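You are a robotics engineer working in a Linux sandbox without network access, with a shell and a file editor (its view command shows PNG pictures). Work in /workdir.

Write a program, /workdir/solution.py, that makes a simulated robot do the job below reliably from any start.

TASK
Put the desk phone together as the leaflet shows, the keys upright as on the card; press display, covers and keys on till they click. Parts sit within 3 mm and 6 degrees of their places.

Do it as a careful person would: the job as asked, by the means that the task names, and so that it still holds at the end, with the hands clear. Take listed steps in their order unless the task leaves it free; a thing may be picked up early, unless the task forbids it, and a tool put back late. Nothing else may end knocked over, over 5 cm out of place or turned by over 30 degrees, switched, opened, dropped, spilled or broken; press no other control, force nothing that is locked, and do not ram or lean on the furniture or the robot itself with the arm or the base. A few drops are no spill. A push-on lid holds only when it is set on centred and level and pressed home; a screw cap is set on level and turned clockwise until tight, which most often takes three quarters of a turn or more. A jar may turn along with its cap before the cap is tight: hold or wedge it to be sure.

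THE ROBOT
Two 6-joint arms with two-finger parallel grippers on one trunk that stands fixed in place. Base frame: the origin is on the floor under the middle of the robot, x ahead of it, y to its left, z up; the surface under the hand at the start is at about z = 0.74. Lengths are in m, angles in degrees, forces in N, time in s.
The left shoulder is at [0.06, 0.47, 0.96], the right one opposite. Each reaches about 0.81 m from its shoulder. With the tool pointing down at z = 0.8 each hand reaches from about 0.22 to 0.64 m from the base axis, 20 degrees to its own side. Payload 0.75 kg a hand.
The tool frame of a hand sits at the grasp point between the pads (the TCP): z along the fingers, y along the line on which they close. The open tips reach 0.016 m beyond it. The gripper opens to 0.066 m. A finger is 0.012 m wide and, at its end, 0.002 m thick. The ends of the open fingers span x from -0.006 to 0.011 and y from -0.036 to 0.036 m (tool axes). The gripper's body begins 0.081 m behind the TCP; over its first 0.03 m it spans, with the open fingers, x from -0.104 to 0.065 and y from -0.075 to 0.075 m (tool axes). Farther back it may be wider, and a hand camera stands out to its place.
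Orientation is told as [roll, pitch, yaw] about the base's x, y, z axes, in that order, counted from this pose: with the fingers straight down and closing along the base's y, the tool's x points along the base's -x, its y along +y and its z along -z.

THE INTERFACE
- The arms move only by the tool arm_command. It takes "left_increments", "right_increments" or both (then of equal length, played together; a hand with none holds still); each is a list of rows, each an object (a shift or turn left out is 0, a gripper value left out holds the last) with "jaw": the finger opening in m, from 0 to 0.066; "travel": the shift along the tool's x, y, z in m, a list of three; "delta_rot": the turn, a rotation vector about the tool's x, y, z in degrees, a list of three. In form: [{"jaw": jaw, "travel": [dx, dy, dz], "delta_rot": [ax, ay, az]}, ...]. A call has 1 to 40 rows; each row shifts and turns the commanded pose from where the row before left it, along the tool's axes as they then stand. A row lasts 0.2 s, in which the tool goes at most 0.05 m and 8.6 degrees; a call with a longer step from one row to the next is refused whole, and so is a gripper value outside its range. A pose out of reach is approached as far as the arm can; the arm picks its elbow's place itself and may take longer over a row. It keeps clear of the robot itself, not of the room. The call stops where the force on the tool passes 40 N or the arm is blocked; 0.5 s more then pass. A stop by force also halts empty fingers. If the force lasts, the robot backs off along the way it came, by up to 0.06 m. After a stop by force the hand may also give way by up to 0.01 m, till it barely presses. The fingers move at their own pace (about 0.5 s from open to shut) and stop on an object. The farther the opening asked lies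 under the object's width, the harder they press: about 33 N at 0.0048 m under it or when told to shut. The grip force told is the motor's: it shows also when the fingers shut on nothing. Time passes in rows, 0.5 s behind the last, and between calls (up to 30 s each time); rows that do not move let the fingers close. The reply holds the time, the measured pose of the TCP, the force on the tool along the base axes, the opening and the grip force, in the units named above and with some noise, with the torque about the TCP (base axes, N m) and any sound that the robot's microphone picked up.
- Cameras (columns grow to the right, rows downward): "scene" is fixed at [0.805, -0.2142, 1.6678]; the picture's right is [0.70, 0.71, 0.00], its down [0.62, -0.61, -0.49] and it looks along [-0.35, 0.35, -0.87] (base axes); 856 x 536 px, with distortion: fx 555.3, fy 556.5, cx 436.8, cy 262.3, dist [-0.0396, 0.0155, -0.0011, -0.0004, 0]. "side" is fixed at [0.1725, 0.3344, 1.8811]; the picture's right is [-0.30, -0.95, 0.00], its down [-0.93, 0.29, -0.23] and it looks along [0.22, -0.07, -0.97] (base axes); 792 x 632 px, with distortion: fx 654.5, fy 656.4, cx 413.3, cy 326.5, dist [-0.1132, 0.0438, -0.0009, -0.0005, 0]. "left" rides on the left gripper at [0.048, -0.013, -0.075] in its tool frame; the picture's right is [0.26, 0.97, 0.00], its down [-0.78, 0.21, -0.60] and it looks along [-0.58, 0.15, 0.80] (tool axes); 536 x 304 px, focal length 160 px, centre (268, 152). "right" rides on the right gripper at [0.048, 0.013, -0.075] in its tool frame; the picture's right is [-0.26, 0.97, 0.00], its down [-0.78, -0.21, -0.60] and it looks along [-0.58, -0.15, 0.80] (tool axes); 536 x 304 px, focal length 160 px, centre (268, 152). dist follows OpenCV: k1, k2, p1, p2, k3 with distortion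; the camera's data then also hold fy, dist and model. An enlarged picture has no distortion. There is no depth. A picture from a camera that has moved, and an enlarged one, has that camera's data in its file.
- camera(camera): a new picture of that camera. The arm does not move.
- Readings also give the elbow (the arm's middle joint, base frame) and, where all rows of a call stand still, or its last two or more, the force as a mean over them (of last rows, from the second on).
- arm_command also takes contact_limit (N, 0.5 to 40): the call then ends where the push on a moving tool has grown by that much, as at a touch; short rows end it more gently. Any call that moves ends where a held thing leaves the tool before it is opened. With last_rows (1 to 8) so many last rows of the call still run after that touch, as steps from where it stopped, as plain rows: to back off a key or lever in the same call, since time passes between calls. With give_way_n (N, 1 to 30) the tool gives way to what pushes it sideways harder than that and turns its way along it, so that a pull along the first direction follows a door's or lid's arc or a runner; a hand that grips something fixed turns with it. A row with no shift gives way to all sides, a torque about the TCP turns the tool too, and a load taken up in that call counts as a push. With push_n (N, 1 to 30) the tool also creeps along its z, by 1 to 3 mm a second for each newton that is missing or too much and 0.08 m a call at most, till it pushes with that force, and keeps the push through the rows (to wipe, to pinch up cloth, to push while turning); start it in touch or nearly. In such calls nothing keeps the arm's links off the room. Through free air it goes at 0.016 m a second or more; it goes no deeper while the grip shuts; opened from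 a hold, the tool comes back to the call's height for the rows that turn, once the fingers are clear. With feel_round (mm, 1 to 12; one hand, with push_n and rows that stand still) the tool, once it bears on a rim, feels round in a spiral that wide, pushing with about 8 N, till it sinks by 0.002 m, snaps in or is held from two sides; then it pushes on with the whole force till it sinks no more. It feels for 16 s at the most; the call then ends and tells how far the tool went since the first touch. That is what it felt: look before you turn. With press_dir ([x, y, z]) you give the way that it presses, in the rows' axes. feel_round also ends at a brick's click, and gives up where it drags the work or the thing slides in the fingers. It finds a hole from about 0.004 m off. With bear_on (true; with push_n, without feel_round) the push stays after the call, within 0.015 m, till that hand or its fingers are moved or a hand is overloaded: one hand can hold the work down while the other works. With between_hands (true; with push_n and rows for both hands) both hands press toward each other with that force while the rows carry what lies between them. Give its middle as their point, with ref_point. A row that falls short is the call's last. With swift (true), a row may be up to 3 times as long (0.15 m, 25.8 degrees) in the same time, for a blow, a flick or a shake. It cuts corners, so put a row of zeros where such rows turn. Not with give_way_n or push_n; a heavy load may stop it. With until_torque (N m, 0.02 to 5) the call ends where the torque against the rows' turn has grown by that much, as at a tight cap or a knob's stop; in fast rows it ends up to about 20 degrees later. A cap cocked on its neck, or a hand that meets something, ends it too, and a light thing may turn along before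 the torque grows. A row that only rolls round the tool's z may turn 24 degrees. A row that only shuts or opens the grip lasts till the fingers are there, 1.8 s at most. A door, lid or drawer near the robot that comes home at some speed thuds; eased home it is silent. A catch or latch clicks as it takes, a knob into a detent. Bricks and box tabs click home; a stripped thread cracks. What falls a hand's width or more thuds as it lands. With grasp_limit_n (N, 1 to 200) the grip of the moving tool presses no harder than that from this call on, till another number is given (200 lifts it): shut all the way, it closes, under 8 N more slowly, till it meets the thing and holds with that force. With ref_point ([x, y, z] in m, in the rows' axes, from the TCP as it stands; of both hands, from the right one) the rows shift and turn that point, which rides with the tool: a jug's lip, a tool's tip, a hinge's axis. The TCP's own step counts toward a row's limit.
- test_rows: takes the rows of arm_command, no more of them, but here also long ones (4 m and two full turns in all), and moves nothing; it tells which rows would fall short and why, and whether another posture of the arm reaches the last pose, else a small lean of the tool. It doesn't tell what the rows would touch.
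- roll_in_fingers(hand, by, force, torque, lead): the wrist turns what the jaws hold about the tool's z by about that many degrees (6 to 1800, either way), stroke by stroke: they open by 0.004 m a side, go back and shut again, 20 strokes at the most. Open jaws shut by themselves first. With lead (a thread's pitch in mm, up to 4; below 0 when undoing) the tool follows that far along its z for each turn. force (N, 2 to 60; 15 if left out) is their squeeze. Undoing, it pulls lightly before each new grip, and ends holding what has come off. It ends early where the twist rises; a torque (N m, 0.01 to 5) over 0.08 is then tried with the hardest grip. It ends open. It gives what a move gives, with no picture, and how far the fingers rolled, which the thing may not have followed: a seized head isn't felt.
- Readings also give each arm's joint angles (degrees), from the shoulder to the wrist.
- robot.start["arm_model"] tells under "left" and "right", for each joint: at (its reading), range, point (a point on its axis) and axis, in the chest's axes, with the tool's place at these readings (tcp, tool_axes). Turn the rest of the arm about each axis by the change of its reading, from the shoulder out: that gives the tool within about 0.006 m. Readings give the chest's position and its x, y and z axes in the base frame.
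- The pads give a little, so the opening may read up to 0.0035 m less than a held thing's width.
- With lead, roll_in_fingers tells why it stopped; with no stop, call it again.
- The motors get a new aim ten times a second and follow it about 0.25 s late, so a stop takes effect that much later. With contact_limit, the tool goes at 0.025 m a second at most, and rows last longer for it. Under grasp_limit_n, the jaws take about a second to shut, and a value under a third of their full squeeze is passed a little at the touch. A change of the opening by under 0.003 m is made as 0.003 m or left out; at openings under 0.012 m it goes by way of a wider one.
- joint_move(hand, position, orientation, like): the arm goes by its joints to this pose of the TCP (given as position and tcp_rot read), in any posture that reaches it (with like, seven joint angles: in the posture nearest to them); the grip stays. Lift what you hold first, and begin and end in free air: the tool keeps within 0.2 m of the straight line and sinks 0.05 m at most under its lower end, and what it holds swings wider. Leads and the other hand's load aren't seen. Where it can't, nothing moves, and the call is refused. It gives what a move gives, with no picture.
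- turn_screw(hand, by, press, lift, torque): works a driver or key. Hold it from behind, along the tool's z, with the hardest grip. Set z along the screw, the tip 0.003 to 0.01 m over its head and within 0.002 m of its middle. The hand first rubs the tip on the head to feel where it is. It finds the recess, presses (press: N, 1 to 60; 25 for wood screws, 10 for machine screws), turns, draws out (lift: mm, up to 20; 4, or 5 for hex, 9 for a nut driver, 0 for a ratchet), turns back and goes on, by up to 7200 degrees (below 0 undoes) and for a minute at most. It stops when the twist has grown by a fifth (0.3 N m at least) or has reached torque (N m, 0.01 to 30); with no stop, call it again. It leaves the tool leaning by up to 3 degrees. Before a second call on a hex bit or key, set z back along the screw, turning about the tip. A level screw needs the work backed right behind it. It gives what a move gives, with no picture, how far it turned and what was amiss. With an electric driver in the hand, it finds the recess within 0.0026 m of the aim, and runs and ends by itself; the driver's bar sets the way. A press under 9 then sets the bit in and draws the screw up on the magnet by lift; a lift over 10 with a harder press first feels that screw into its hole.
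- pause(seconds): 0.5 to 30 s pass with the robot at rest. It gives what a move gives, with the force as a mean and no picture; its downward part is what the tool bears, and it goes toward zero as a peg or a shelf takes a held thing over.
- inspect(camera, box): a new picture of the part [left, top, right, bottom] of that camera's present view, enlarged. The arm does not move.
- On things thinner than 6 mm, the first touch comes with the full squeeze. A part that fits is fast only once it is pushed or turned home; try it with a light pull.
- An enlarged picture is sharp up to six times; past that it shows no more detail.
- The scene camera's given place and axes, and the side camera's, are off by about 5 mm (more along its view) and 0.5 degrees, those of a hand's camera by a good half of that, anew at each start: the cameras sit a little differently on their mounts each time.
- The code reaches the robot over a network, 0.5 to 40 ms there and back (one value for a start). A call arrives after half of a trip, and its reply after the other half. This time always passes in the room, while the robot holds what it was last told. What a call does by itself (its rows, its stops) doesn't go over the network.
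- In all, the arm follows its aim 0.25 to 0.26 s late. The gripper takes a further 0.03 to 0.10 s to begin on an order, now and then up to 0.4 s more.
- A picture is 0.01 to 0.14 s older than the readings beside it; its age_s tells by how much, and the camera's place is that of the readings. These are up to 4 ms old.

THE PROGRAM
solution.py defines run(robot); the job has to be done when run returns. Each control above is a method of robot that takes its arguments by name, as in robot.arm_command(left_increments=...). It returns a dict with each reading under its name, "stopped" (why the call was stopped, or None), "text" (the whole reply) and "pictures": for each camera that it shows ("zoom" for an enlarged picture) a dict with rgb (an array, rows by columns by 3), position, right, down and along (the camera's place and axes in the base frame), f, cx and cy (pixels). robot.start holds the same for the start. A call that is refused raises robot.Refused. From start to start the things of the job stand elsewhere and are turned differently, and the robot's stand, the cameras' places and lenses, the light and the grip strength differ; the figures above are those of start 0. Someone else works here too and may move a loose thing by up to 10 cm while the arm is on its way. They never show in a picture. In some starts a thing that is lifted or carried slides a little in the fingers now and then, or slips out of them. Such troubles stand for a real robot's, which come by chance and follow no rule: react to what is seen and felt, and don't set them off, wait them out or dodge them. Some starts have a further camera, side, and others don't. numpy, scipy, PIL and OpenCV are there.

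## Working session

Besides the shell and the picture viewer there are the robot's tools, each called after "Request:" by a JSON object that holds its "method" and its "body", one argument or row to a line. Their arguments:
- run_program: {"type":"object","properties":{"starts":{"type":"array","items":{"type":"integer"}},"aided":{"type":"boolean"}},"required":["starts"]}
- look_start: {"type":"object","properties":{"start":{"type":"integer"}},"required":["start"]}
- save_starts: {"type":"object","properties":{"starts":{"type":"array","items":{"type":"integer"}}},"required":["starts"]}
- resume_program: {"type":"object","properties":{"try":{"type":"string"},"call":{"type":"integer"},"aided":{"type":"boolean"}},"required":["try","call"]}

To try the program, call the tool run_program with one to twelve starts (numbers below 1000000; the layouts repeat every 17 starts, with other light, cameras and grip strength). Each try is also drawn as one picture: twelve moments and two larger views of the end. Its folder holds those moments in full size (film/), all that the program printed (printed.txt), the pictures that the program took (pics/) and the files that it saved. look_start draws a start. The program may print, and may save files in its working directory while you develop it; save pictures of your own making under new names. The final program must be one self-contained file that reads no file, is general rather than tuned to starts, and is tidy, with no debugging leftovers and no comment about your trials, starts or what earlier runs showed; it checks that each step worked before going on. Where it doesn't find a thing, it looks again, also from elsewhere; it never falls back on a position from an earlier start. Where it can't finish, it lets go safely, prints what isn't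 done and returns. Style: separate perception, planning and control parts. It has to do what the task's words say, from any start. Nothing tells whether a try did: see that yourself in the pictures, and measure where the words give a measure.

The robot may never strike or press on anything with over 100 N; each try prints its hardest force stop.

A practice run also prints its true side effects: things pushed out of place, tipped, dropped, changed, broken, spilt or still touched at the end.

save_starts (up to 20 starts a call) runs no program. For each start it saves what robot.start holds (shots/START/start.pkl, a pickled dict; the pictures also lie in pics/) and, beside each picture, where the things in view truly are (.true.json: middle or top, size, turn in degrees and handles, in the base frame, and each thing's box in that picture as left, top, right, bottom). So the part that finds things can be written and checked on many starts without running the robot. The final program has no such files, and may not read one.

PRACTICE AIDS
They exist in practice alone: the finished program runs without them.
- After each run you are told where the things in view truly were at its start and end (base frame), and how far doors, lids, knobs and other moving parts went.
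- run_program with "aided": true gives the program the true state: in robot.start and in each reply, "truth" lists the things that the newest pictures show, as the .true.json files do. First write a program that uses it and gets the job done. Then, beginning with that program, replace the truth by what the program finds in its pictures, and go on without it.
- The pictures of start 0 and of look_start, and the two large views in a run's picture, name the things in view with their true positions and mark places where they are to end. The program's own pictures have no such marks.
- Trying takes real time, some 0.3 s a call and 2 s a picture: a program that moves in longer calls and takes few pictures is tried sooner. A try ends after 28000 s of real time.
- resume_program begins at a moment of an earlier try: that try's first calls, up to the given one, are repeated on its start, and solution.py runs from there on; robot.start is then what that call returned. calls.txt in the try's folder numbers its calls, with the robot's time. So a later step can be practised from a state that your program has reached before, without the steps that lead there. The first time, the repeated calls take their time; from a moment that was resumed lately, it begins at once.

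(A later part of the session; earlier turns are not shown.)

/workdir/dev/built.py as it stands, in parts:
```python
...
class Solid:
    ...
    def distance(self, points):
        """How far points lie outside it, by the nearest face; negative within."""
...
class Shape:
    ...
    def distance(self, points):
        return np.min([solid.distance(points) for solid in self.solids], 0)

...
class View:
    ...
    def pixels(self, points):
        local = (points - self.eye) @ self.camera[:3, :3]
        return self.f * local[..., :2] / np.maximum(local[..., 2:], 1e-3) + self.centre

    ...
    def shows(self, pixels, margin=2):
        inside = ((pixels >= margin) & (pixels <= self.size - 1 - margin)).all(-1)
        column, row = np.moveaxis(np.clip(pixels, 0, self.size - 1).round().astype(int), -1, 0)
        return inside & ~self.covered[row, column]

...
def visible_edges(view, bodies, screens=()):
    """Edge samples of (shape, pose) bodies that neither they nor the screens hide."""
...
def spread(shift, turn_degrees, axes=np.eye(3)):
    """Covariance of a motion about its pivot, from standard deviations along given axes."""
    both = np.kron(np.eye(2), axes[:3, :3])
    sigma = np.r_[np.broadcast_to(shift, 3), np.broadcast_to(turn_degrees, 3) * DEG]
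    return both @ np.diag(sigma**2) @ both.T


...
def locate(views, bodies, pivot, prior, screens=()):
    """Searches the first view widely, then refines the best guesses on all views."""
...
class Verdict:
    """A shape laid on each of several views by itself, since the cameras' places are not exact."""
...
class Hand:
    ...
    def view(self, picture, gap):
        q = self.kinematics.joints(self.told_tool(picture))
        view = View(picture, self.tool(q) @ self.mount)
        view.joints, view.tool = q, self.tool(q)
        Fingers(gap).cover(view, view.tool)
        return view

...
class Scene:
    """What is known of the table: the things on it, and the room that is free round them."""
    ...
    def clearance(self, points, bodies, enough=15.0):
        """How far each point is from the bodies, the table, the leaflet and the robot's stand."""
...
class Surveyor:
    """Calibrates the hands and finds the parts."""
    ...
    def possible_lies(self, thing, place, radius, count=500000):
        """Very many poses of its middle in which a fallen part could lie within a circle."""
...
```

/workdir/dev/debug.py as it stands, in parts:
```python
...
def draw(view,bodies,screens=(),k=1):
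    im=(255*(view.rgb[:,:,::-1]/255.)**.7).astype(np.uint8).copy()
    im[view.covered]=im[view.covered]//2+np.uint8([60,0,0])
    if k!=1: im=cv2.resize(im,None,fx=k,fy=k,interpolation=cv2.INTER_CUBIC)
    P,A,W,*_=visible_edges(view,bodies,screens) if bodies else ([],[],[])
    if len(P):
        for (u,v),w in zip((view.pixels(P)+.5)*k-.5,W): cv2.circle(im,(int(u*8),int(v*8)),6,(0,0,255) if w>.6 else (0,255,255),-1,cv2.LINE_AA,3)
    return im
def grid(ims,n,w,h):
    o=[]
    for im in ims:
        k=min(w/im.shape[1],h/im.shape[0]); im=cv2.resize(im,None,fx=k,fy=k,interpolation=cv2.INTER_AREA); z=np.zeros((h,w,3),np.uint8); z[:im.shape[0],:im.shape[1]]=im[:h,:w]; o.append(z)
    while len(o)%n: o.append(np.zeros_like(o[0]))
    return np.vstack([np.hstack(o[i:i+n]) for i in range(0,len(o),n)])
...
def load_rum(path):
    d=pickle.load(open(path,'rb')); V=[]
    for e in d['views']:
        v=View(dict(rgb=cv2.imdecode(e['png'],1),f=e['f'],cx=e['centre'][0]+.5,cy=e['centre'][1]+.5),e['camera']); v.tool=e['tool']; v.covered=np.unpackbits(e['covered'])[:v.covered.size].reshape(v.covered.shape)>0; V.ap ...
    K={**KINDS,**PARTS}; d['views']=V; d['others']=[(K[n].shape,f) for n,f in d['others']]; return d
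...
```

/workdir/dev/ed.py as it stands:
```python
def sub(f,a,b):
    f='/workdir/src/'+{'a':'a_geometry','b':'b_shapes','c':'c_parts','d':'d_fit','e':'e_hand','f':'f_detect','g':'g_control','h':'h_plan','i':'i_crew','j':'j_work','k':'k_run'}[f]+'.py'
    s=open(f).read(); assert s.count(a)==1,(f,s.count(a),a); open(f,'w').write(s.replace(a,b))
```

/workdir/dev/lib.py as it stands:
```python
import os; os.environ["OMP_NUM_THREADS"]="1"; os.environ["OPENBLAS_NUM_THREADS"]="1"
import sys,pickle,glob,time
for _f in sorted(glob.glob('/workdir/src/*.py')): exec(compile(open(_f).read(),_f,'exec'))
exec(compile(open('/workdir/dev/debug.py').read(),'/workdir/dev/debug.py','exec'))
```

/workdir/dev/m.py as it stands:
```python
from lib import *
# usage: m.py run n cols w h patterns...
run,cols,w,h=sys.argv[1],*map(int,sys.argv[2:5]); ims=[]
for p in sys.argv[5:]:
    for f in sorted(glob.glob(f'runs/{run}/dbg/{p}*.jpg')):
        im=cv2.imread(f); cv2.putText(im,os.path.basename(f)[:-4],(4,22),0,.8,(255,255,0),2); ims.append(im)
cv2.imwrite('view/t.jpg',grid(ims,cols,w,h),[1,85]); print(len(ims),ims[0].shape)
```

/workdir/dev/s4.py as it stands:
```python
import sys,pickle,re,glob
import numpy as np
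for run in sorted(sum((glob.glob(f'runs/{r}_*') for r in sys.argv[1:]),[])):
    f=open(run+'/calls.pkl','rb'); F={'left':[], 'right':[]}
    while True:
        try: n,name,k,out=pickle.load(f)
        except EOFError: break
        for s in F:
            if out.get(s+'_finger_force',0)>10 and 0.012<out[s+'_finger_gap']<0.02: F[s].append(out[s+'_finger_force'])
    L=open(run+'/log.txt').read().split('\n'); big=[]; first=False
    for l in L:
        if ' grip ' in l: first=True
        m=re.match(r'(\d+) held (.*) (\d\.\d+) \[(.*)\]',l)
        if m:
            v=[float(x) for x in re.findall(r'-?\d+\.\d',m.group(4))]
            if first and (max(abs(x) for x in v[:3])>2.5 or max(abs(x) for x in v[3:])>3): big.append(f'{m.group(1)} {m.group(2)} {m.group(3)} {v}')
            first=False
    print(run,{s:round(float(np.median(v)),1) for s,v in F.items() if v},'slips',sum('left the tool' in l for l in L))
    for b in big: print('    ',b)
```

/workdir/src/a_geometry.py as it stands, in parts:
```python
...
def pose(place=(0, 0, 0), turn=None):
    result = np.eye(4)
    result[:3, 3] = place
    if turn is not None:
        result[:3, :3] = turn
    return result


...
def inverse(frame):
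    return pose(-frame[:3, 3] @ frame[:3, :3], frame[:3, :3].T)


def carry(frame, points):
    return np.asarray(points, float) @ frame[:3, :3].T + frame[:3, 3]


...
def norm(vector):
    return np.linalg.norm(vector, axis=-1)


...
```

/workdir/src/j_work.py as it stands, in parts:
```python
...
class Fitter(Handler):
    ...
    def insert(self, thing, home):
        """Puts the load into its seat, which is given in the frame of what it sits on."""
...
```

```bash
cd /workdir; f(){ grep -E "RUM|DROPPED|TROUBLE|FIND" runs/024_start$1/log.txt | sed 's/| TRUE.*//; s/\[(0\.[0-9]*), (.*\]//' | cut -c1-150; }; f 35 | head -60; echo; f 36 | grep -n "" | sed -n 1,200p | grep -vE "wide.* (0\.[0-4]|none)" | cut -d: -f2- | head -60
```

```text
32 FIND 0 all
129 DROPPED board row 3 at [450.5 218.2 781. ]
193 DROPPED plunger row 0 at [459.6 333.1 794.6]
193 TROUBLE the plunger has slipped out
203 RUM wide plunger [460. 333.] 45 4 views: 0.81 ev 170 at [466.7 320.7 759.7] up [ 8. -6.  0.] 169694 
211 RUM close None plunger [460. 333.] 45 4 views: 0.78 ev 143 at [466.9 320.4 760.3] up [-8.  6.  0.]  
237 RUM wide plunger [430. 407.] 45 4 views: 0.81 ev 195 at [429.6 410.3 748.6] up [-10.   0.  -2.] 85895 
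245 RUM close None plunger [430. 407.] 45 4 views: 0.77 ev 176 at [429.3 410.2 748.6] up [10. -0. -2.]  
381 DROPPED keypad cover row 1 at [435.  216.3 802.9]
381 TROUBLE the keypad cover has slipped out
391 RUM wide keypad cover [435. 216.] 45 4 views: 0.83 ev 698 at [450.6 258.6 781.4] up [-1. -0. 10.] 351032 
399 RUM close None keypad cover [435. 216.] 45 4 views: 0.81 ev 649 at [450.7 258.6 781.1] up [-1. -0. 10.]  
462 DROPPED key 1 row 0 at [434.4 259.7 779.5]
547 DROPPED key 4 row 6 at [535.5 174.8 797.4]
547 TROUBLE the key 4 has slipped out
557 RUM wide key 4 [535. 175.] 45 4 views: 0.82 ev 148 at [555.2 163.3 746.6] up [ 0.  0. 10.] 73935 
565 RUM close key 4 key 4 [535. 175.] 45 4 views: 0.79 ev 141 at [555.  163.3 747.2] up [ 0. -0. 10.]  
782 DROPPED key * row 0 at [375.3 255.8 781.3]
875 DROPPED key # row 1 at [381.3 216.5 783.8]
886 TROUBLE the key # has slipped out
896 RUM wide key # [381. 213.] 45 4 views: 0.65 ev 95 at [389.  227.4 785. ] up [ 1.  0. 10.] 74211 
904 RUM close None key # [381. 213.] 45 4 views: 0.40 ev 0 at [388.  228.3 787. ] up [  1.   0. -10.]  
914 RUM wide key # [705.  55.] 25 2 views: 0.45 ev 11 at [703.8  42.3 772.2] up [10. -1. -1.] 74813 
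922 RUM wide key # [705. 148.] 25 4 views: 0.39 ev -2 at [686.4 172.7 751.8] up [ 3.  7. -7.] 74179 
930 RUM wide key # [543. 160.] 25 4 views: 0.50 ev 9 at [522.8 160.  758.6] up [-9. -0. -5.] 87866 
938 RUM close None key # [543. 160.] 25 4 views: 0.54 ev 14 at [523.2 160.4 758.6] up [-0. -9. -5.]  
946 RUM wide key # [395. 202.] 75 4 views: 0.71 ev 123 at [408.2 225.9 787. ] up [-2. -0. 10.] 72178 
954 RUM close None key # [395. 202.] 75 4 views: 0.56 ev 58 at [411.7 227.8 791.7] up [ -1.  -0. -10.]  
962 RUM wide key # [396. 317.] 75 4 views: 0.71 ev 112 at [391.  263.  786.1] up [-0. -0. 10.] 78648 
970 RUM close None key # [396. 317.] 75 4 views: 0.34 ev -16 at [388.8 262.5 784.6] up [  1.   0. -10.]  
978 RUM wide key # [494. 200.] 75 4 views: 0.64 ev 92 at [438.3 230.4 797. ] up [-10.   2.  -1.] 71528 
986 RUM close None key # [494. 200.] 75 4 views: 0.50 ev 37 at [434.8 229.3 791.2] up [ -0.   1. -10.]  
994 RUM wide key # [495. 316.] 75 4 views: 0.73 ev 109 at [442.  263.6 788. ] up [-1.  0. 10.] 79350 
1002 RUM close None key # [495. 316.] 75 4 views: 0.49 ev 23 at [443.9 264.1 780.7] up [  0.   1. -10.]  
1052 RUM wide key # [705. 148.] 25 4 views: 0.42 ev 7 at [702.1 165.9 757.8] up [ 0. -8. -6.] 74179 
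1057 RUM wide key # [723. -95.] 25 2 views: 0.48 ev 13 at [721.7 -85.7 765.9] up [ 4.  0. -9.] 72268 
1061 RUM close None key # [723. -95.] 25 2 views: 0.35 ev -10 at [726.  -85.4 766.6] up [ 9. -1. -4.]  
1070 RUM wide key # [720. 553.] 25 4 views: 0.43 ev 9 at [704.8 528.8 748. ] up [ 0. -9.  5.] 72045 
1070 FIND 0 ['key #']
1078 FIND 1 ['key #']
1122 FIND 2 ['key #']
1130 FIND 3 ['key #']
1176 FIND 4 ['key #']
1198 RUM wide key # [381. 213.] 45 4 views: 0.65 ev 80 at [406.3 226.2 788. ] up [ 1.  0. 10.] 74211 
1206 RUM close key 5 key # [381. 213.] 45 4 views: 0.43 ev 13 at [410.8 227.3 791.5] up [ 1.  0. 10.]  
1216 RUM wide key # [705.  55.] 25 2 views: 0.45 ev 9 at [703.2  42.  772.5] up [10. -1. -1.] 74813 
1225 RUM wide key # [543. 157.] 25 4 views: 0.62 ev 19 at [524.6 159.7 759.7] up [ 0. 10.  0.] 85623 
1233 RUM close None key # [543. 157.] 25 4 views: 0.45 ev 5 at [525.6 161.  758.3] up [  0.   0. -10.]  
1241 RUM wide key # [705. 148.] 25 4 views: 0.41 ev 2 at [703.1 171.8 765.2] up [ 6.  5. -6.] 74179 
1249 RUM wide key # [395. 202.] 75 4 views: 0.69 ev 111 at [428.9 225.6 788. ] up [ 1.  0. 10.] 72178 
1257 RUM close None key # [395. 202.] 75 4 views: 0.56 ev 58 at [431.5 228.  790.3] up [ -1.  -0. -10.]  
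1265 RUM wide key # [396. 317.] 75 4 views: 0.72 ev 108 at [391.2 262.9 785.1] up [ 0. -1. 10.] 78648 
1273 RUM close None key # [396. 317.] 75 4 views: 0.34 ev -17 at [388.9 263.4 782.9] up [  0.  -0. -10.]  
1281 RUM wide key # [494. 200.] 75 4 views: 0.68 ev 96 at [436.  229.1 795.2] up [-1.  0. 10.] 71528 
1289 RUM close key 5 key # [494. 200.] 75 4 views: 0.47 ev 26 at [434.2 230.8 793.1] up [ 0.  1. 10.]  
1297 RUM wide key # [495. 316.] 75 4 views: 0.74 ev 108 at [442.2 263.3 786.5] up [ 0.  0. 10.] 79350 
1305 RUM close key 1 key # [495. 316.] 75 4 views: 0.56 ev 50 at [445.  265.  774.5] up [-0.  0. 10.]  
1355 RUM wide key # [705. 148.] 25 4 views: 0.41 ev 2 at [701.8 160.7 765.6] up [ 6. -5. -6.] 74179 
1360 RUM wide key # [723. -95.] 25 2 views: 0.46 ev 9 at [717.  -75.3 769.2] up [ 8.  6. -3.] 72268 
1364 RUM close None key # [723. -95.] 25 2 views: 0.56 ev 22 at [718.8 -81.4 769.6] up [-8. -5. -3.]  

32 FIND 0 all
129 DROPPED board row 7 at [507.9 132.6 792. ]
129 TROUBLE the board has slipped out
140 RUM wide board [508. 133.] 45 4 views: 0.82 ev 939 at [505.3 135.6 774.9] up [ 1.  1. 10.] 291088 
148 RUM close None board [508. 133.] 45 4 views: 0.82 ev 890 at [505.3 135.6 774.8] up [ 1.  1. 10.]  
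237 DROPPED plunger row 2 at [293.9  43.7 760.4]
287 DROPPED display row 5 at [479.6  94.7 805.2]
287 TROUBLE the display has slipped out
305 RUM close None display [480.  95.] 45 4 views: 0.45 ev 45 at [471.   86.7 772.1] up [ 3. -6.  8.]  
320 RUM wide display [333.  73.] 25 4 views: 0.82 ev 226 at [332.7  77.9 748.4] up [ -0.  -0. -10.] 112149 
330 RUM close None display [333.  73.] 25 4 views: 0.82 ev 219 at [332.6  77.9 748.5] up [ -0.  -0. -10.]  
355 RUM wide display [361. 313.] 45 4 views: 0.81 ev 216 at [373.9 361.5 750.6] up [  0.   0. -10.] 120882 
363 RUM close None display [361. 313.] 45 4 views: 0.81 ev 200 at [374.  361.7 750.7] up [  0.   0. -10.]  
395 RUM close None display [364. 445.] 45 4 views: 0.81 ev 207 at [392.8 469.7 751. ] up [ -0.  -0. -10.]  
419 RUM wide display [343. 506.] 45 4 views: 0.82 ev 242 at [400.1 510.1 759.7] up [-0. 10.  0.] 113621 
427 RUM close None display [343. 506.] 45 4 views: 0.81 ev 315 at [400.2 509.7 759.1] up [-0. 10.  0.]  
451 RUM wide display [344. 572.] 45 4 views: 0.82 ev 302 at [343.8 571.4 788.9] up [10. -0.  0.] 119009 
459 RUM close None display [344. 572.] 45 4 views: 0.80 ev 309 at [343.8 571.5 789.4] up [-10.   0.   0.]  
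529 DROPPED cradle cover row 5 at [525.1 410.9 802.4]
529 TROUBLE the cradle cover has slipped out
553 RUM wide cradle cover [519. 496.] 25 4 views: 0.81 ev 545 at [519.4 492.4 757.4] up [ 2.  0. 10.] 229711 
562 RUM close None cradle cover [519. 496.] 25 4 views: 0.80 ev 504 at [519.4 492.4 757.6] up [ 2.  0. 10.]  
688 DROPPED key 1 row 2 at [502.7 179.7 780.7]
688 TROUBLE the key 1 has slipped out
698 RUM wide key 1 [503. 180.] 45 4 views: 0.83 ev 159 at [501.1 182.4 776.1] up [-5.  0.  8.] 58612 
706 RUM close key 1 key 1 [503. 180.] 45 4 views: 0.82 ev 158 at [500.9 182.1 775.8] up [5. 0. 8.]  
800 DROPPED key 3 row 0 at [502.6 125.6 783.4]
800 TROUBLE the key 3 has slipped out
810 RUM wide key 3 [503. 126.] 45 4 views: 0.76 ev 92 at [504.8  88.7 778.6] up [ -0. -10.   0.] 59225 
818 RUM close None key 3 [503. 126.] 45 4 views: 0.62 ev 51 at [504.2  88.8 777.5] up [  0.   0. -10.]  
843 RUM wide key 3 [304. 176.] 45 4 views: 0.83 ev 166 at [304.  174.9 747.5] up [10.  0.  0.] 45585 
851 RUM close key 3 key 3 [304. 176.] 45 4 views: 0.78 ev 149 at [304.  175.  747.3] up [10. -0.  0.]  
947 DROPPED key 5 row 0 at [483.  149.5 780.1]
949 TROUBLE the key 5 has slipped out
960 RUM wide key 5 [485. 149.] 45 4 views: 0.55 ev 53 at [482.5 149.6 779.8] up [ 8. -1.  6.] 61831 
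968 RUM close None key 5 [485. 149.] 45 4 views: 0.42 ev 6 at [481.1 149.7 776.1] up [ 7.  0. -7.]  
1010 RUM wide key 5 [554. 112.] 75 4 views: 0.69 ev 78 at [503.2 150.7 783.9] up [4. 9. 2.] 72183 
1018 RUM close key 2 key 5 [554. 112.] 75 4 views: 0.41 ev 4 at [504.7 150.4 779.9] up [-1.  1. 10.]  
1026 RUM wide key 5 [450. 222.] 75 4 views: 0.66 ev 68 at [483.9 173.  783.2] up [-0.  2. 10.] 78203 
1035 RUM close key 4 key 5 [450. 222.] 75 4 views: 0.69 ev 85 at [480.6 174.5 772.2] up [-0. -0. 10.]  
1043 RUM wide key 5 [548. 227.] 75 4 views: 0.64 ev 77 at [502.9 174.4 782.7] up [ 1. -5.  9.] 79493 
1051 RUM close None key 5 [548. 227.] 75 4 views: 0.44 ev 11 at [502.9 173.8 778.6] up [  2.  -1. -10.]  
1110 RUM close None key 5 [ 762. -197.] 25 2 views: 0.24 ev -24 at [ 761.7 -185.6  774.4] up [ 6.  0. -8.]  
1110 FIND 0 ['key 5']
1120 FIND 1 ['key 5']
1163 FIND 2 ['key 5']
1175 FIND 3 ['key 5']
1217 FIND 4 ['key 5']
1239 RUM wide key 5 [485. 149.] 45 4 views: 0.59 ev 66 at [482.1 149.5 781.3] up [-8.  0.  6.] 61831 
1247 RUM close None key 5 [485. 149.] 45 4 views: 0.44 ev 14 at [482.1 149.  776.2] up [-0. -6. -8.]  
1289 RUM wide key 5 [554. 112.] 75 4 views: 0.69 ev 84 at [503.  151.2 783.6] up [-1. -3.  9.] 72183 
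1297 RUM close key 2 key 5 [554. 112.] 75 4 views: 0.50 ev 30 at [504.6 149.  773.9] up [ 0. -0. 10.]  
1305 RUM wide key 5 [450. 222.] 75 4 views: 0.65 ev 62 at [482.8 172.6 782.6] up [  0. -10.   3.] 78203 
1314 RUM close None key 5 [450. 222.] 75 4 views: 0.43 ev 8 at [480.  173.8 777.5] up [  0.   0. -10.]  
1322 RUM wide key 5 [548. 227.] 75 4 views: 0.67 ev 101 at [500.9 176.  783.1] up [-1. -2. 10.] 79493 
1330 RUM close key 1 key 5 [548. 227.] 75 4 views: 0.69 ev 84 at [503.3 175.4 772.7] up [ 0. -0. 10.]  
1380 TROUBLE the key 5 is not to be found
1465 DROPPED key 7 row 0 at [459.3 174.9 780.3]
1467 TROUBLE the key 7 has slipped out
1477 RUM wide key 7 [460. 175.] 45 4 views: 0.64 ev 74 at [482.2 149.9 775.4] up [ 3.  1. 10.] 60569 
```

```bash
cd /workdir; grep -nE "RUM|DROPPED|TROUBLE|PLAN key 7|set down|key 7|!" runs/024_start37/log.txt | sed 's/| TRUE.*//' | grep -vE "heard: snap|sank" | cut -c1-190 | head -60
```

```text
110:191 DROPPED plunger row 0 at [481.5 276.4 770. ]
158:237 DROPPED display row 0 at [527.5 171.2 770.4]
186:271 DROPPED cradle cover row 3 at [442.2 557.1 803.8]
187:271 TROUBLE the cradle cover has slipped out
189:281 RUM wide cradle cover [442. 557.] 45 4 views: 0.82 ev 571 at [403.4 621.9 752.4] up [ 0. -0. 10.] 184616 
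190:289 RUM close None cradle cover [442. 557.] 45 4 views: 0.83 ev 610 at [403.5 622.7 752.4] up [-0. -0. 10.] [(0.83), (0.61)] 
240:351 set down left 2.6 [-1.1 0.2 0.6|-0.0 0.3 0.0]
246:367 DROPPED keypad cover row 3 at [494.9 416.7 806.7]
247:367 TROUBLE the keypad cover has slipped out
249:378 RUM wide keypad cover [495. 417.] 45 4 views: 0.73 ev 527 at [482.1 484.  748.9] up [-0.  0. 10.] 219438 
250:386 RUM close None keypad cover [495. 417.] 45 4 views: 0.83 ev 713 at [483.7 485.1 749.5] up [-0.  0. 10.] [(0.83), (0.44), (0.19), (0.19)] 
295:445 DROPPED key 1 row 2 at [472.3 212.4 784.6]
296:445 TROUBLE the key 1 has slipped out
298:455 RUM wide key 1 [472. 212.] 45 4 views: 0.73 ev 104 at [496.4 208.7 778.1] up [ 0. -1. 10.] 58571 
327:463 RUM close None key 1 [472. 212.] 45 4 views: 0.72 ev 65 at [495.3 208.8 777.9] up [ -0.   0. -10.] [(0.77), (0.77), (0.76), (0.76), (0.73), (0.73), (0.72), (0.72), (0.65)] 
333:476 set down left 1.1 [0.9 -1.7 0.0|-0.0 -0.0 -0.6]
334:487 RUM wide key 1 [328. 208.] 45 4 views: 0.82 ev 161 at [328.4 209.8 749. ] up [-10.   0.  -0.] 63927 
342:495 RUM close key 1 key 1 [328. 208.] 45 4 views: 0.77 ev 142 at [328.4 209.9 748.9] up [10.  0.  0.] [(0.77), (0.77), (0.77), (0.77), (0.61), (0.61), (0.61), (0.61), (0.46)] 
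348:508 set down left 1.7 [-0.3 -3.3 0.3|0.0 -0.0 0.5]
349:519 RUM wide key 1 [324. 315.] 45 4 views: 0.79 ev 153 at [323.4 314.9 749. ] up [-10.  -0.   0.] 56821 
354:527 RUM close key 1 key 1 [324. 315.] 45 4 views: 0.80 ev 157 at [323.7 314.9 749.6] up [10.  0.  0.] [(0.81), (0.81), (0.8), (0.8), (0.59), (0.59), (0.58), (0.58), (0.56)] 
360:540 set down left 1.2 [-0.2 1.2 -0.8|0.2 0.0 -0.1]
491:706 DROPPED key 5 row 6 at [313.9  -3.6 804.2]
492:706 TROUBLE the key 5 has slipped out
494:718 RUM wide key 5 [314.  -4.] 45 4 views: 0.49 ev 22 at [335.7  47.7 758.5] up [-3.  2. -9.] 49165 
496:728 RUM close key 0 key 5 [314.  -4.] 45 4 views: 0.64 ev 69 at [335.8  49.  747.4] up [ 0. -0. 10.] [(0.68), (0.68), (0.64), (0.64), (0.46), (0.46), (0.45), (0.45), (0.44)] 
497:744 RUM wide key 5 [402. -26.] 25 4 views: 0.82 ev 168 at [402.2 -24.5 746.3] up [-0. -0. 10.] 45585 
503:754 RUM close key 5 key 5 [402. -26.] 25 4 views: 0.81 ev 147 at [402.3 -24.3 746.6] up [ 0.  0. 10.] [(0.81), (0.81), (0.81), (0.81), (0.66), (0.66), (0.64), (0.64), (0.48)] 
543:814 set down left 0.2 [0.7 -0.0 -1.8|0.3 0.0 -0.0]
544:825 RUM wide key 6 [457. 355.] 45 4 views: 0.81 ev 167 at [457.9 351.2 746.9] up [-0.  0. 10.] 65757 
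546:833 RUM close key 6 key 6 [457. 355.] 45 4 views: 0.78 ev 154 at [457.8 351.5 747.1] up [ 0. -0. 10.] [(0.78), (0.78), (0.78), (0.78), (0.65), (0.65), (0.65), (0.65), (0.5)] 
557:847 DROPPED key 6 row 2 at [451.5 156.5 782.7]
558:847 TROUBLE the key 6 has slipped out
560:857 RUM wide key 6 [451. 156.] 45 4 views: 0.58 ev 60 at [459.5 190.2 784.2] up [ 1. -1. 10.] 60142 
601:865 RUM close None key 6 [451. 156.] 45 4 views: 0.40 ev 1 at [458.1 189.2 780.1] up [ -0.   0. -10.] [(0.42), (0.42), (0.42), (0.42), (0.41), (0.41), (0.4), (0.4), (0.4)] 
602:882 RUM wide key 6 [639. -50.] 25 4 views: 0.43 ev 11 at [638.9 -68.  761.1] up [ 2.  9. -4.] 77288 
603:890 RUM wide key 6 [ 501. -116.] 25 4 views: 0.30 ev -26 at [ 529.7 -140.6  750. ] up [-0.  9.  5.] 45586 
604:899 RUM wide key 6 [422. 143.] 75 4 views: 0.64 ev 90 at [450.7 159.6 776.4] up [-3.  0. 10.] 72571 
606:907 RUM close key 6 key 6 [422. 143.] 75 4 views: 0.77 ev 148 at [449.9 157.  773. ] up [-0.  0. 10.] [(0.78), (0.78), (0.77), (0.77), (0.67), (0.67), (0.63), (0.63), (0.57)] 
636:932 PLAN key 7 left home cost 6.3 w19 lean 0 at [420.  54.] yaw -140
637:934 lying key 7 0.83 [-0.7 -0.9 -0.1|0.1 -0.1 0.3]
639:936 lying key 7 0.79 [-0.1 -0.1 -0.3|0.1 -0.1 0.2]
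640:940 grip key 7 open 37 [-0.5 -0.7  0.2] [ 0.4 -0.2 -0.1] gap 18.3
641:943 held key 7 0.77 [-0.1 0.4 -0.5|-3.0 -0.3 0.0]
646:946 DROPPED key 7 row 1 at [428.3 210.4 782.5]
648:947 held key 7 0.53 [0.4 -0.3 -2.2|0.5 -0.4 0.3]
649:948 held key 7 0.7 [0.4 -1.3 -4.3|-26.1 0.1 -0.1]
656:957 held key 7 0.69 [-0.1 -0.5 -0.8|-8.5 -0.0 -0.3]
660:959 held key 7 0.4 [-0.5 -1.1 0.4|-4.5 0.4 -0.1]
661:960 held key 7 0.77 [0.2 3.9 12.2|-13.1 0.0 -0.0]
663:966 held key 7 0.57 [-0.1 0.1 1.0|-1.3 0.2 0.0]
664:967 held key 7 0.78 [0.3 -8.3 -2.7|-37.7 0.3 -0.1]
669:968 TROUBLE the key 7 can't be fitted as it is held
671:971 held key 7 0.75 [-0.2 -1.1 -0.7|-0.4 0.2 0.3]
672:974 set down left 224.6 [-13.0 -4.4 222.6|-9.3 21.9 -0.3]
673:975 TROUBLE something lies where the key 7 was to be set down
675:977 held key 7 0.79 [-0.1 0.1 0.1|-0.3 0.1 0.2]
676:980 set down left 233.6 [-12.4 -4.5 231.6|-9.7 22.9 -0.2]
677:981 TROUBLE something lies where the key 7 was to be set down
679:983 held key 7 0.8 [-0.0 0.0 -0.0|-0.1 -0.0 0.2]
```

```bash
cd /workdir; grep -H "TROUBLE.*slipped" runs/0[01][0-9]_start*/log.txt runs/020_start*/log.txt | sed 's/runs.//; s/.log.txt:/ /; s/TROUBLE the//; s/has slipped out//' | tr '\n' ';'; echo; python3 dev/s4.py 019 020 | cut -c1-170 | head -50
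```

```text
020_start26 409  keypad cover ;020_start29 293  keypad cover ;020_start29 866  handset ;020_start29 886  handset ;020_start29 906  handset ;020_start32 355  keypad cover ;
runs/019_start17 {'left': 33.0, 'right': 33.0} slips 0
     504 key 6 0.8 [-0.3, 0.0, 0.2, 0.0, 3.7, -0.0]
runs/019_start19 {'left': 30.0, 'right': 30.1} slips 0
runs/019_start20 {'left': 31.1, 'right': 29.5} slips 0
     349 key 1 0.77 [0.1, -1.5, 1.5, 3.4, 0.2, -0.0]
runs/019_start21 {'left': 33.0, 'right': 32.9} slips 0
     522 key 8 0.86 [0.1, 0.8, 1.0, 3.3, 0.1, -0.3]
runs/019_start22 {'left': 26.0, 'right': 27.9} slips 0
     431 key 4 0.73 [-0.2, 0.3, -0.6, -4.1, 0.1, 0.1]
runs/019_start23 {'left': 33.0, 'right': 33.0} slips 0
     638 key 8 0.86 [0.2, 1.2, 1.7, 3.6, 0.1, -0.1]
     762 key 0 0.78 [0.2, 0.1, 3.0, -1.0, -0.5, 0.7]
runs/019_start24 {'left': 33.0, 'right': 33.0} slips 0
     864 handset 0.77 [0.1, -6.0, -0.1, 1.8, -0.5, -0.0]
runs/019_start25 {'left': 25.9, 'right': 26.0} slips 0
     408 key 2 0.67 [-1.4, 0.1, 2.6, 0.0, 5.1, -0.1]
runs/020_start24 {'left': 32.9, 'right': 33.0} slips 0
     758 key 7 0.76 [-0.2, 0.8, 4.6, -1.6, 0.0, -0.3]
runs/020_start26 {} slips 1
runs/020_start27 {'left': 33.0, 'right': 33.0} slips 0
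     596 key 5 0.86 [-0.2, 0.1, 2.4, -0.1, 3.2, 0.1]
     740 key 6 0.79 [-1.2, 0.1, 0.4, 0.0, 4.2, -0.0]
     774 key 7 0.76 [0.4, 0.4, -0.4, -3.6, -0.1, 0.2]
     863 key 9 0.74 [0.1, 0.3, 3.7, -1.8, -0.3, 0.3]
runs/020_start28 {'left': 33.0, 'right': 32.9} slips 0
     385 key 3 0.8 [0.1, 3.1, 0.2, -1.7, 1.0, -0.8]
     441 key 4 0.76 [-3.3, -0.1, 1.9, -0.1, 1.8, -0.1]
     506 key 5 0.8 [-1.7, 0.1, 3.0, -0.2, 2.0, 0.1]
     717 key * 0.68 [0.7, 3.3, -6.1, 7.4, 0.2, 0.1]
runs/020_start29 {'left': 32.9, 'right': 33.2} slips 4
     702 key 9 0.84 [-0.6, -0.0, -0.5, -0.0, 4.3, -0.2]
runs/020_start30 {'left': 25.4} slips 0
     428 key 4 0.72 [0.5, -0.2, 3.0, -1.8, 0.0, -0.3]
     682 key # 0.84 [1.9, 0.0, 0.9, -0.0, -4.6, -0.1]
runs/020_start31 {'left': 29.0, 'right': 29.1} slips 0
     179 plunger 0.62 [-0.3, 0.1, 2.7, 0.5, -1.8, 0.2]
     381 key 3 0.72 [-0.4, 0.0, -0.8, -3.3, 0.6, -0.2]
     612 key 9 0.82 [-0.5, 0.0, 1.0, -0.0, 3.3, 0.1]
runs/020_start32 {'left': 21.6} slips 1
runs/020_start33 {'left': 28.9, 'right': 29.0} slips 0
     416 key 4 0.82 [0.3, -0.9, 0.2, -5.6, 0.0, -0.2]
runs/020_start34 {'left': 33.0, 'right': 33.1} slips 0
     244 cradle cover 0.81 [-0.0, -0.1, -6.1, 0.6, 0.1, 0.2]
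     324 key 1 0.76 [-0.4, -0.2, -0.6, 3.3, 0.5, 0.3]
     721 key # 0.79 [-0.2, -1.1, 2.7, -0.9, 0.0, -0.4]
```

```bash
cd /workdir; python3 dev/m.py 024_start35 2 800 456 '0896_rum' '0904_rum' '0946_rum' '0203_rum'
```

```text
4 (608, 1072, 3)
```

View /workdir/view/t.jpg

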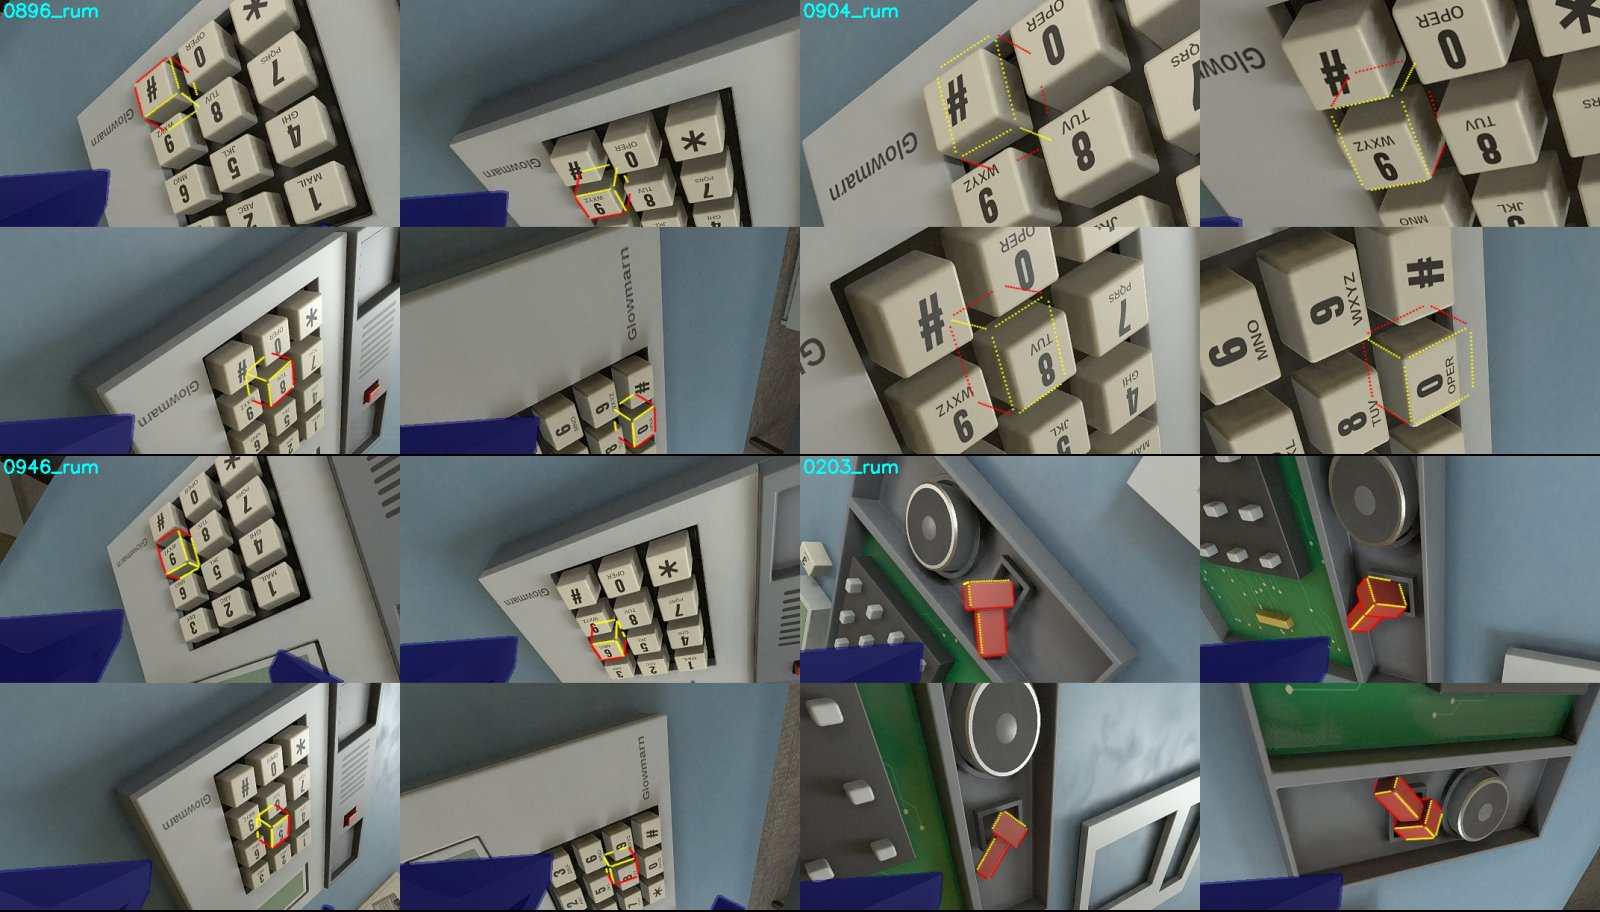

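```bash
cd /workdir; grep -E "RUM|DROPPED|TROUBLE|FIND|PLAN" runs/024_start36/log.txt | sed 's/| TRUE.*//; s/\[(0\.[0-9]*), (.*\]//' | cut -c1-150 | awk '$1>1464' | grep -vE "wide.* (0\.[0-4]|none)|FIND" | head -42; ls runs/024_start36/dbg | grep rum.jpg | tail -2; grep -E "PLAN display|set down|lying display|held display|grip display" runs/024_start36/log.txt | awk '$1>300 && $1<520' | grep -E "PLAN|set" | cut -c1-130
```

```text
1465 DROPPED key 7 row 0 at [459.3 174.9 780.3]
1467 TROUBLE the key 7 has slipped out
1477 RUM wide key 7 [460. 175.] 45 4 views: 0.64 ev 74 at [482.2 149.9 775.4] up [ 3.  1. 10.] 60569 
1485 RUM close key 5 key 7 [460. 175.] 45 4 views: 0.78 ev 139 at [481.6 149.5 772.7] up [-0. -0. 10.]  
1525 RUM wide key 7 [455. 107.] 75 4 views: 0.65 ev 97 at [482.8 133.7 788.3] up [0. 4. 9.] 73164 
1533 RUM close None key 7 [455. 107.] 75 4 views: 0.35 ev -16 at [481.1 133.7 790.2] up [ -0.  -1. -10.]  
1541 RUM wide key 7 [549. 227.] 75 4 views: 0.64 ev 83 at [501.  177.9 785.6] up [ -1. -10.  -2.] 79332 
1549 RUM close key 1 key 7 [549. 227.] 75 4 views: 0.44 ev 15 at [504.2 176.7 780.8] up [-1.  1. 10.]  
1557 RUM wide key 7 [554. 112.] 75 4 views: 0.71 ev 96 at [502.5 130.8 783.9] up [10. -1.  3.] 71809 
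1565 RUM close None key 7 [554. 112.] 75 4 views: 0.37 ev -9 at [500.4 128.1 781.7] up [-4.  2. -9.]  
1739 RUM wide key 7 [460. 175.] 45 4 views: 0.58 ev 68 at [464.2 169.5 792.4] up [-0.  9. -5.] 60002 
1747 RUM close None key 7 [460. 175.] 45 4 views: 0.37 ev -11 at [464.3 167.9 794.7] up [ 4. -0. -9.]  
1786 RUM wide key 7 [450. 222.] 75 4 views: 0.69 ev 95 at [459.5 175.4 775.8] up [ 3.  1. 10.] 78005 
1795 RUM close key 7 key 7 [450. 222.] 75 4 views: 0.79 ev 152 at [458.  174.  772.4] up [-0.  0. 10.]  
1795 PLAN key 7 left home cost 7.1 w19 lean 0 at [458. 174.] yaw -177
1830 PLAN key 8 right [303.   1.] cost 14.3 w19 lean 0 at [ 389. -213.] yaw -74
1851 PLAN key 8 left home cost 6.2 w16 lean 0 at [301.   2.] yaw 30
1886 PLAN key 9 left [447. 316.] cost 40.4 w16 lean -43 at [683. 122.] yaw -17
1911 RUM wide key 9 [446. 317.] 45 4 views: 0.83 ev 175 at [446.1 310.  747.1] up [-0. -0. 10.] 65753 
1919 RUM close key 9 key 9 [446. 317.] 45 4 views: 0.79 ev 159 at [446.  310.  746.8] up [ 0. -0. 10.]  
1919 PLAN key 9 left home cost 6.5 w16 lean 0 at [446. 310.] yaw 93
1935 DROPPED key 9 row 2 at [459.  120.  782.4]
1935 TROUBLE the key 9 has slipped out
1945 RUM wide key 9 [459. 120.] 45 4 views: 0.67 ev 82 at [477.  132.8 787.2] up [-9.  4.  1.] 58893 
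1953 RUM close None key 9 [459. 120.] 45 4 views: 0.38 ev -7 at [474.6 132.3 788.3] up [-3. -1. -9.]  
1967 RUM wide key 9 [597. 268.] 25 4 views: 0.56 ev 8 at [573.2 266.5 760. ] up [ 6. -8.  1.] 92897 
1976 RUM close None key 9 [597. 268.] 25 4 views: 0.30 ev -3 at [571.  265.8 762. ] up [ 6. -1. -8.]  
1984 RUM wide key 9 [452. 106.] 75 4 views: 0.69 ev 111 at [477.5 134.  791.3] up [-0.  3. 10.] 73364 
1992 RUM close None key 9 [452. 106.] 75 4 views: 0.34 ev -20 at [479.9 137.  793.1] up [ -3.   0. -10.]  
2000 RUM wide key 9 [551. 111.] 75 4 views: 0.69 ev 83 at [498.  133.  786.1] up [10.  1. -3.] 71805 
2008 RUM close None key 9 [551. 111.] 75 4 views: 0.35 ev -16 at [497.2 132.2 785.9] up [ 3. -2. -9.]  
2016 RUM wide key 9 [446. 222.] 75 4 views: 0.71 ev 66 at [482.5 171.9 789.4] up [-1. -0. 10.] 78334 
2025 RUM close None key 9 [446. 222.] 75 4 views: 0.38 ev -6 at [482.9 170.3 784.4] up [  1.  -1. -10.]  
2033 RUM wide key 9 [545. 227.] 75 4 views: 0.69 ev 108 at [495.6 172.8 786.5] up [ 1. -1. 10.] 79382 
2042 RUM close None key 9 [545. 227.] 75 4 views: 0.45 ev 12 at [496.1 178.4 779.5] up [  0.   1. -10.]  
2099 RUM close None key 9 [ 765. -197.] 25 1 views: 0.43 ev 2 at [ 777.2 -188.2  790.5] up [-7. -6. -5.]  
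2220 RUM wide key 9 [459. 120.] 45 4 views: 0.66 ev 77 at [477.  132.8 787.3] up [-9.  4.  1.] 58893 
2228 RUM close None key 9 [459. 120.] 45 4 views: 0.40 ev -1 at [475.3 132.1 788.6] up [ 1. -4. -9.]  
2242 RUM wide key 9 [597. 268.] 25 4 views: 0.52 ev 8 at [575.7 266.6 753.4] up [-3. 10. -0.] 92897 
2251 RUM close None key 9 [597. 268.] 25 4 views: 0.60 ev 29 at [577.1 267.4 752.7] up [-10.  -0.   0.]  
2251 TROUBLE there is no way to take the key 9
2251 PLAN key * left home cost 6.5 w19 lean 0 at [398.  34.] yaw -78
2242_rum.jpg
2251_rum.jpg
330 PLAN display left [355.  304.3] cost 35.5 w36 lean 45 at [333.  78.] yaw -88
344 set down left 1.5 [-0.5 0.5 0.2|-0.2 0.1 -0.0]
363 PLAN display left [358.  436.3] cost 34.7 w36 lean 36 at [374. 362.] yaw -106
376 set down left 2.5 [0.5 0.6 0.3|0.3 0.0 -0.1]
395 PLAN display left [345. 495.] cost 34.8 w36 lean 36 at [393. 470.] yaw -113
408 set down left 2.7 [0.7 -1.9 1.1|0.3 0.0 0.1]
427 PLAN display left [335. 574.] cost 35.3 w20 lean 0 at [401. 500.] yaw 5
440 set down left 1.6 [-0.4 2.0 -1.0|-0.3 -0.3 -0.0]
459 PLAN display left [390. 652.] cost 3.8 w36 lean -45 at [334. 572.] yaw -1
474 set down left 2.7 [-1.7 -1.1 0.7|-0.4 0.3 0.1]
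477 PLAN display left home cost 8.2 w36 lean 20 at [388. 652.] yaw -30
```

```bash
cd /workdir; sed -n 1,95p src/d_fit.py
```

```text
# ======================================================================================
# Perception
# ======================================================================================

class View:
    """A picture without distortion, and its camera's pose in the frame that fits work in."""

    def __init__(self, picture, camera=None):
        self.rgb = picture["rgb"]
        self.f, self.centre = picture["f"], np.array([picture["cx"], picture["cy"]]) - 0.5
        self.size = np.array(self.rgb.shape[1::-1])
        self.camera = camera_pose(picture) if camera is None else camera
        self.covered = np.zeros(self.rgb.shape[:2], bool)
        self.maps, self._tones = None, {}

    @property
    def eye(self):
        return self.camera[:3, 3]

    def pixels(self, points):
        local = (points - self.eye) @ self.camera[:3, :3]
        return self.f * local[..., :2] / np.maximum(local[..., 2:], 1e-3) + self.centre

    def rays(self, pixels):
        flat = (np.asarray(pixels, float) - self.centre) / self.f
        return np.concatenate([flat, np.ones_like(flat[..., :1])], -1) @ self.camera[:3, :3].T

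    def shows(self, pixels, margin=2):
        inside = ((pixels >= margin) & (pixels <= self.size - 1 - margin)).all(-1)
        column, row = np.moveaxis(np.clip(pixels, 0, self.size - 1).round().astype(int), -1, 0)
        return inside & ~self.covered[row, column]

    def behind(self, shape, frame):
        """The same view with all that a body covers, and a little more, left out."""
        rows, columns = np.mgrid[1:self.size[1]:3, 1:self.size[0]:3]
        ends = self.eye + 900 * self.rays(np.c_[columns.ravel(), rows.ravel()])
        hidden = shape.hides(*(carry(inverse(frame), points) for points in (self.eye, ends)))
        mask = cv2.resize(hidden.reshape(rows.shape).astype(np.uint8), None, fx=3, fy=3, interpolation=cv2.INTER_NEAREST)
        view = copy.copy(self)
        view.maps, view.covered = None, self.covered.copy()
        common = tuple(slice(n) for n in np.minimum(mask.shape, self.covered.shape))
        view.covered[common] |= cv2.dilate(mask, np.ones((5, 5), np.uint8))[common] > 0
        return view

    def tones(self, blur):
        """The picture on a scale where a step means the same in light and in shade."""
        if blur not in self._tones:
            smooth = cv2.GaussianBlur(self.rgb.astype(np.float32), (0, 0), blur)
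            self._tones[blur] = np.log(smooth + np.float32(40))
        return self._tones[blur]


def camera_pose(picture):
    axes = np.array([picture["right"], picture["down"], picture["along"]], float).T
    return pose(1000 * np.array(picture["position"]), Rotation.from_matrix(axes).as_matrix())


def sample(image, pixels):
    pixels = np.asarray(pixels, np.float32)
    return cv2.remap(image, pixels[..., 0], pixels[..., 1], cv2.INTER_LINEAR,
                     borderMode=cv2.BORDER_REPLICATE)


def visible_edges(view, bodies, screens=()):
    """Edge samples of (shape, pose) bodies that neither they nor the screens hide."""
    found = []
    for number, (shape, frame) in enumerate(bodies):
        points, probes, weight, step = shape.edges_from(carry(inverse(frame), view.eye))
        points, probes = carry(frame, points), carry(frame, probes)
        keep = np.flatnonzero((weight > 0) & view.shows(view.pixels(points)))
        for other, place in (*bodies, *screens):
            back = inverse(place)
            keep = keep[~other.hides(carry(back, view.eye), carry(back, probes[keep]))]
        found.append((points[keep], shape.along[keep] @ frame[:3, :3].T, weight[keep], step[keep],
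                      np.c_[np.full(len(keep), number), keep]))
    return [np.concatenate(column) for column in zip(*found)]


def across_edges(view, points, along):
    """Pixels of edge samples, and unit steps along and across the edge in the picture."""
    pixels = view.pixels(points)
    tangent = unit(view.pixels(points + 0.2 * along) - pixels)
    return pixels, tangent, tangent[:, ::-1] * (1, -1)


def steps_across(view, pixels, tangent, normal, kinds, reach):
    """The four clearest colour steps across each sample: their offsets and strengths."""
    stride = 0.5 if reach <= 4 else 1.0
    offsets = np.arange(-reach - 2 * stride, reach + 2.1 * stride, stride)
    line = pixels[:, None] + offsets[None, :, None] * normal[:, None]
    tones = view.tones(0.8 if reach <= 8 else 1.3)
    profile = sum(sample(tones, line + k * tangent[:, None]) for k in (-3, -1.5, 0, 1.5, 3)) / 5
    change = (profile[:, 2:] - profile[:, :-2]) / (2 * stride)
```

```bash
cd /workdir/dev; python3 - <<'E'
from ed import sub
sub('d','''def sift(views, shape, frames):''','''def explain_away(view, bodies, pivot):
    """Sets a view's camera right by known bodies and leaves their edges out, so that only the new shows."""
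    fit = locate([view], bodies, pivot, spread(2.5, 0.8))
    if fit.support > 0.55 and fit.samples > 40:
        view.camera = inverse(fit.motion) @ view.camera
        points, along, *_ = visible_edges(view, bodies)
        lines = np.stack([view.pixels(points + way * along) for way in (-1.2, 1.2)], 1).round().astype(np.int32)
        width = round(max(1.5 * view.f / norm(view.eye - pivot), 4))
        view.covered, view.maps = cv2.polylines(view.covered.astype(np.uint8), lines, False, 1, width) > 0, None
    return view


def sift(views, shape, frames):''')
E
cat > t9.py <<'E'
import sys; sys.path.insert(0,'/workdir/dev')
from lib import *
ims=[]
for name in sys.argv[1:]:
    run,n=name.split(':'); d=load_rum(f'runs/024_start{run}/dbg/{int(n):04d}_rum.rum'); t0=time.time()
    sc=Scene(); sc.far_edge=([0.],[750.]); sc.bodies=lambda w=None:d['others']; th=sc.things[d['name']]; th.frame=d['frame']
    sv=Surveyor.__new__(Surveyor); sv.scene=sc; others=d['others']; shape=KINDS[th.kind.name].shape
    views=[explain_away(v,others,d['place']) for v in d['views']]
    lies=sv.possible_lies(th,d['place'],d['radius'])
    frames=sift(views,shape,lies)@pose(-shape.middle); mid=frames[:,:3]@np.r_[shape.middle,1]
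    free=sc.clearance(mid,others)>-shape.distance(shape.middle)-4
    V=sorted((Verdict(views,shape,f,others,2) for f in frames[free]),key=lambda v:-v.evidence); b=V[0]
    print(name,d['name'],'%.2f ev %.0f'%(b.support,b.evidence),carry(b.frame,shape.middle),np.round(b.frame[2,:3]*10),'was',carry(d['best'],shape.middle),'%.0fs'%(time.time()-t0))
    ims+=[draw(v,[(shape,f)],others) for v,f in zip(views,b.frames)][:2]
cv2.imwrite('view/t.jpg',grid(ims,4,420,240))
E
cd ..; python3 dev/t9.py 35:896 35:946 36:960 36:1477 36:1945 36:2242 37:857 37:455
```

```text
35:896 key # 0.56 ev 42 [378.4 216.6 774.9] [ 0. 10.  2.] was [389.  227.4 785. ] 18s
35:946 key # 0.66 ev 58 [377.5 217.6 775.2] [  2.  -0. -10.] was [408.2 225.9 787. ] 15sTraceback (most recent call last):
  File "/workdir/dev/t9.py", line 12, in <module>
    V=sorted((Verdict(views,shape,f,others,2) for f in frames[free]),key=lambda v:-v.evidence); b=V[0]
                                                                                                  ~^^^
IndexError: list index out of range
```

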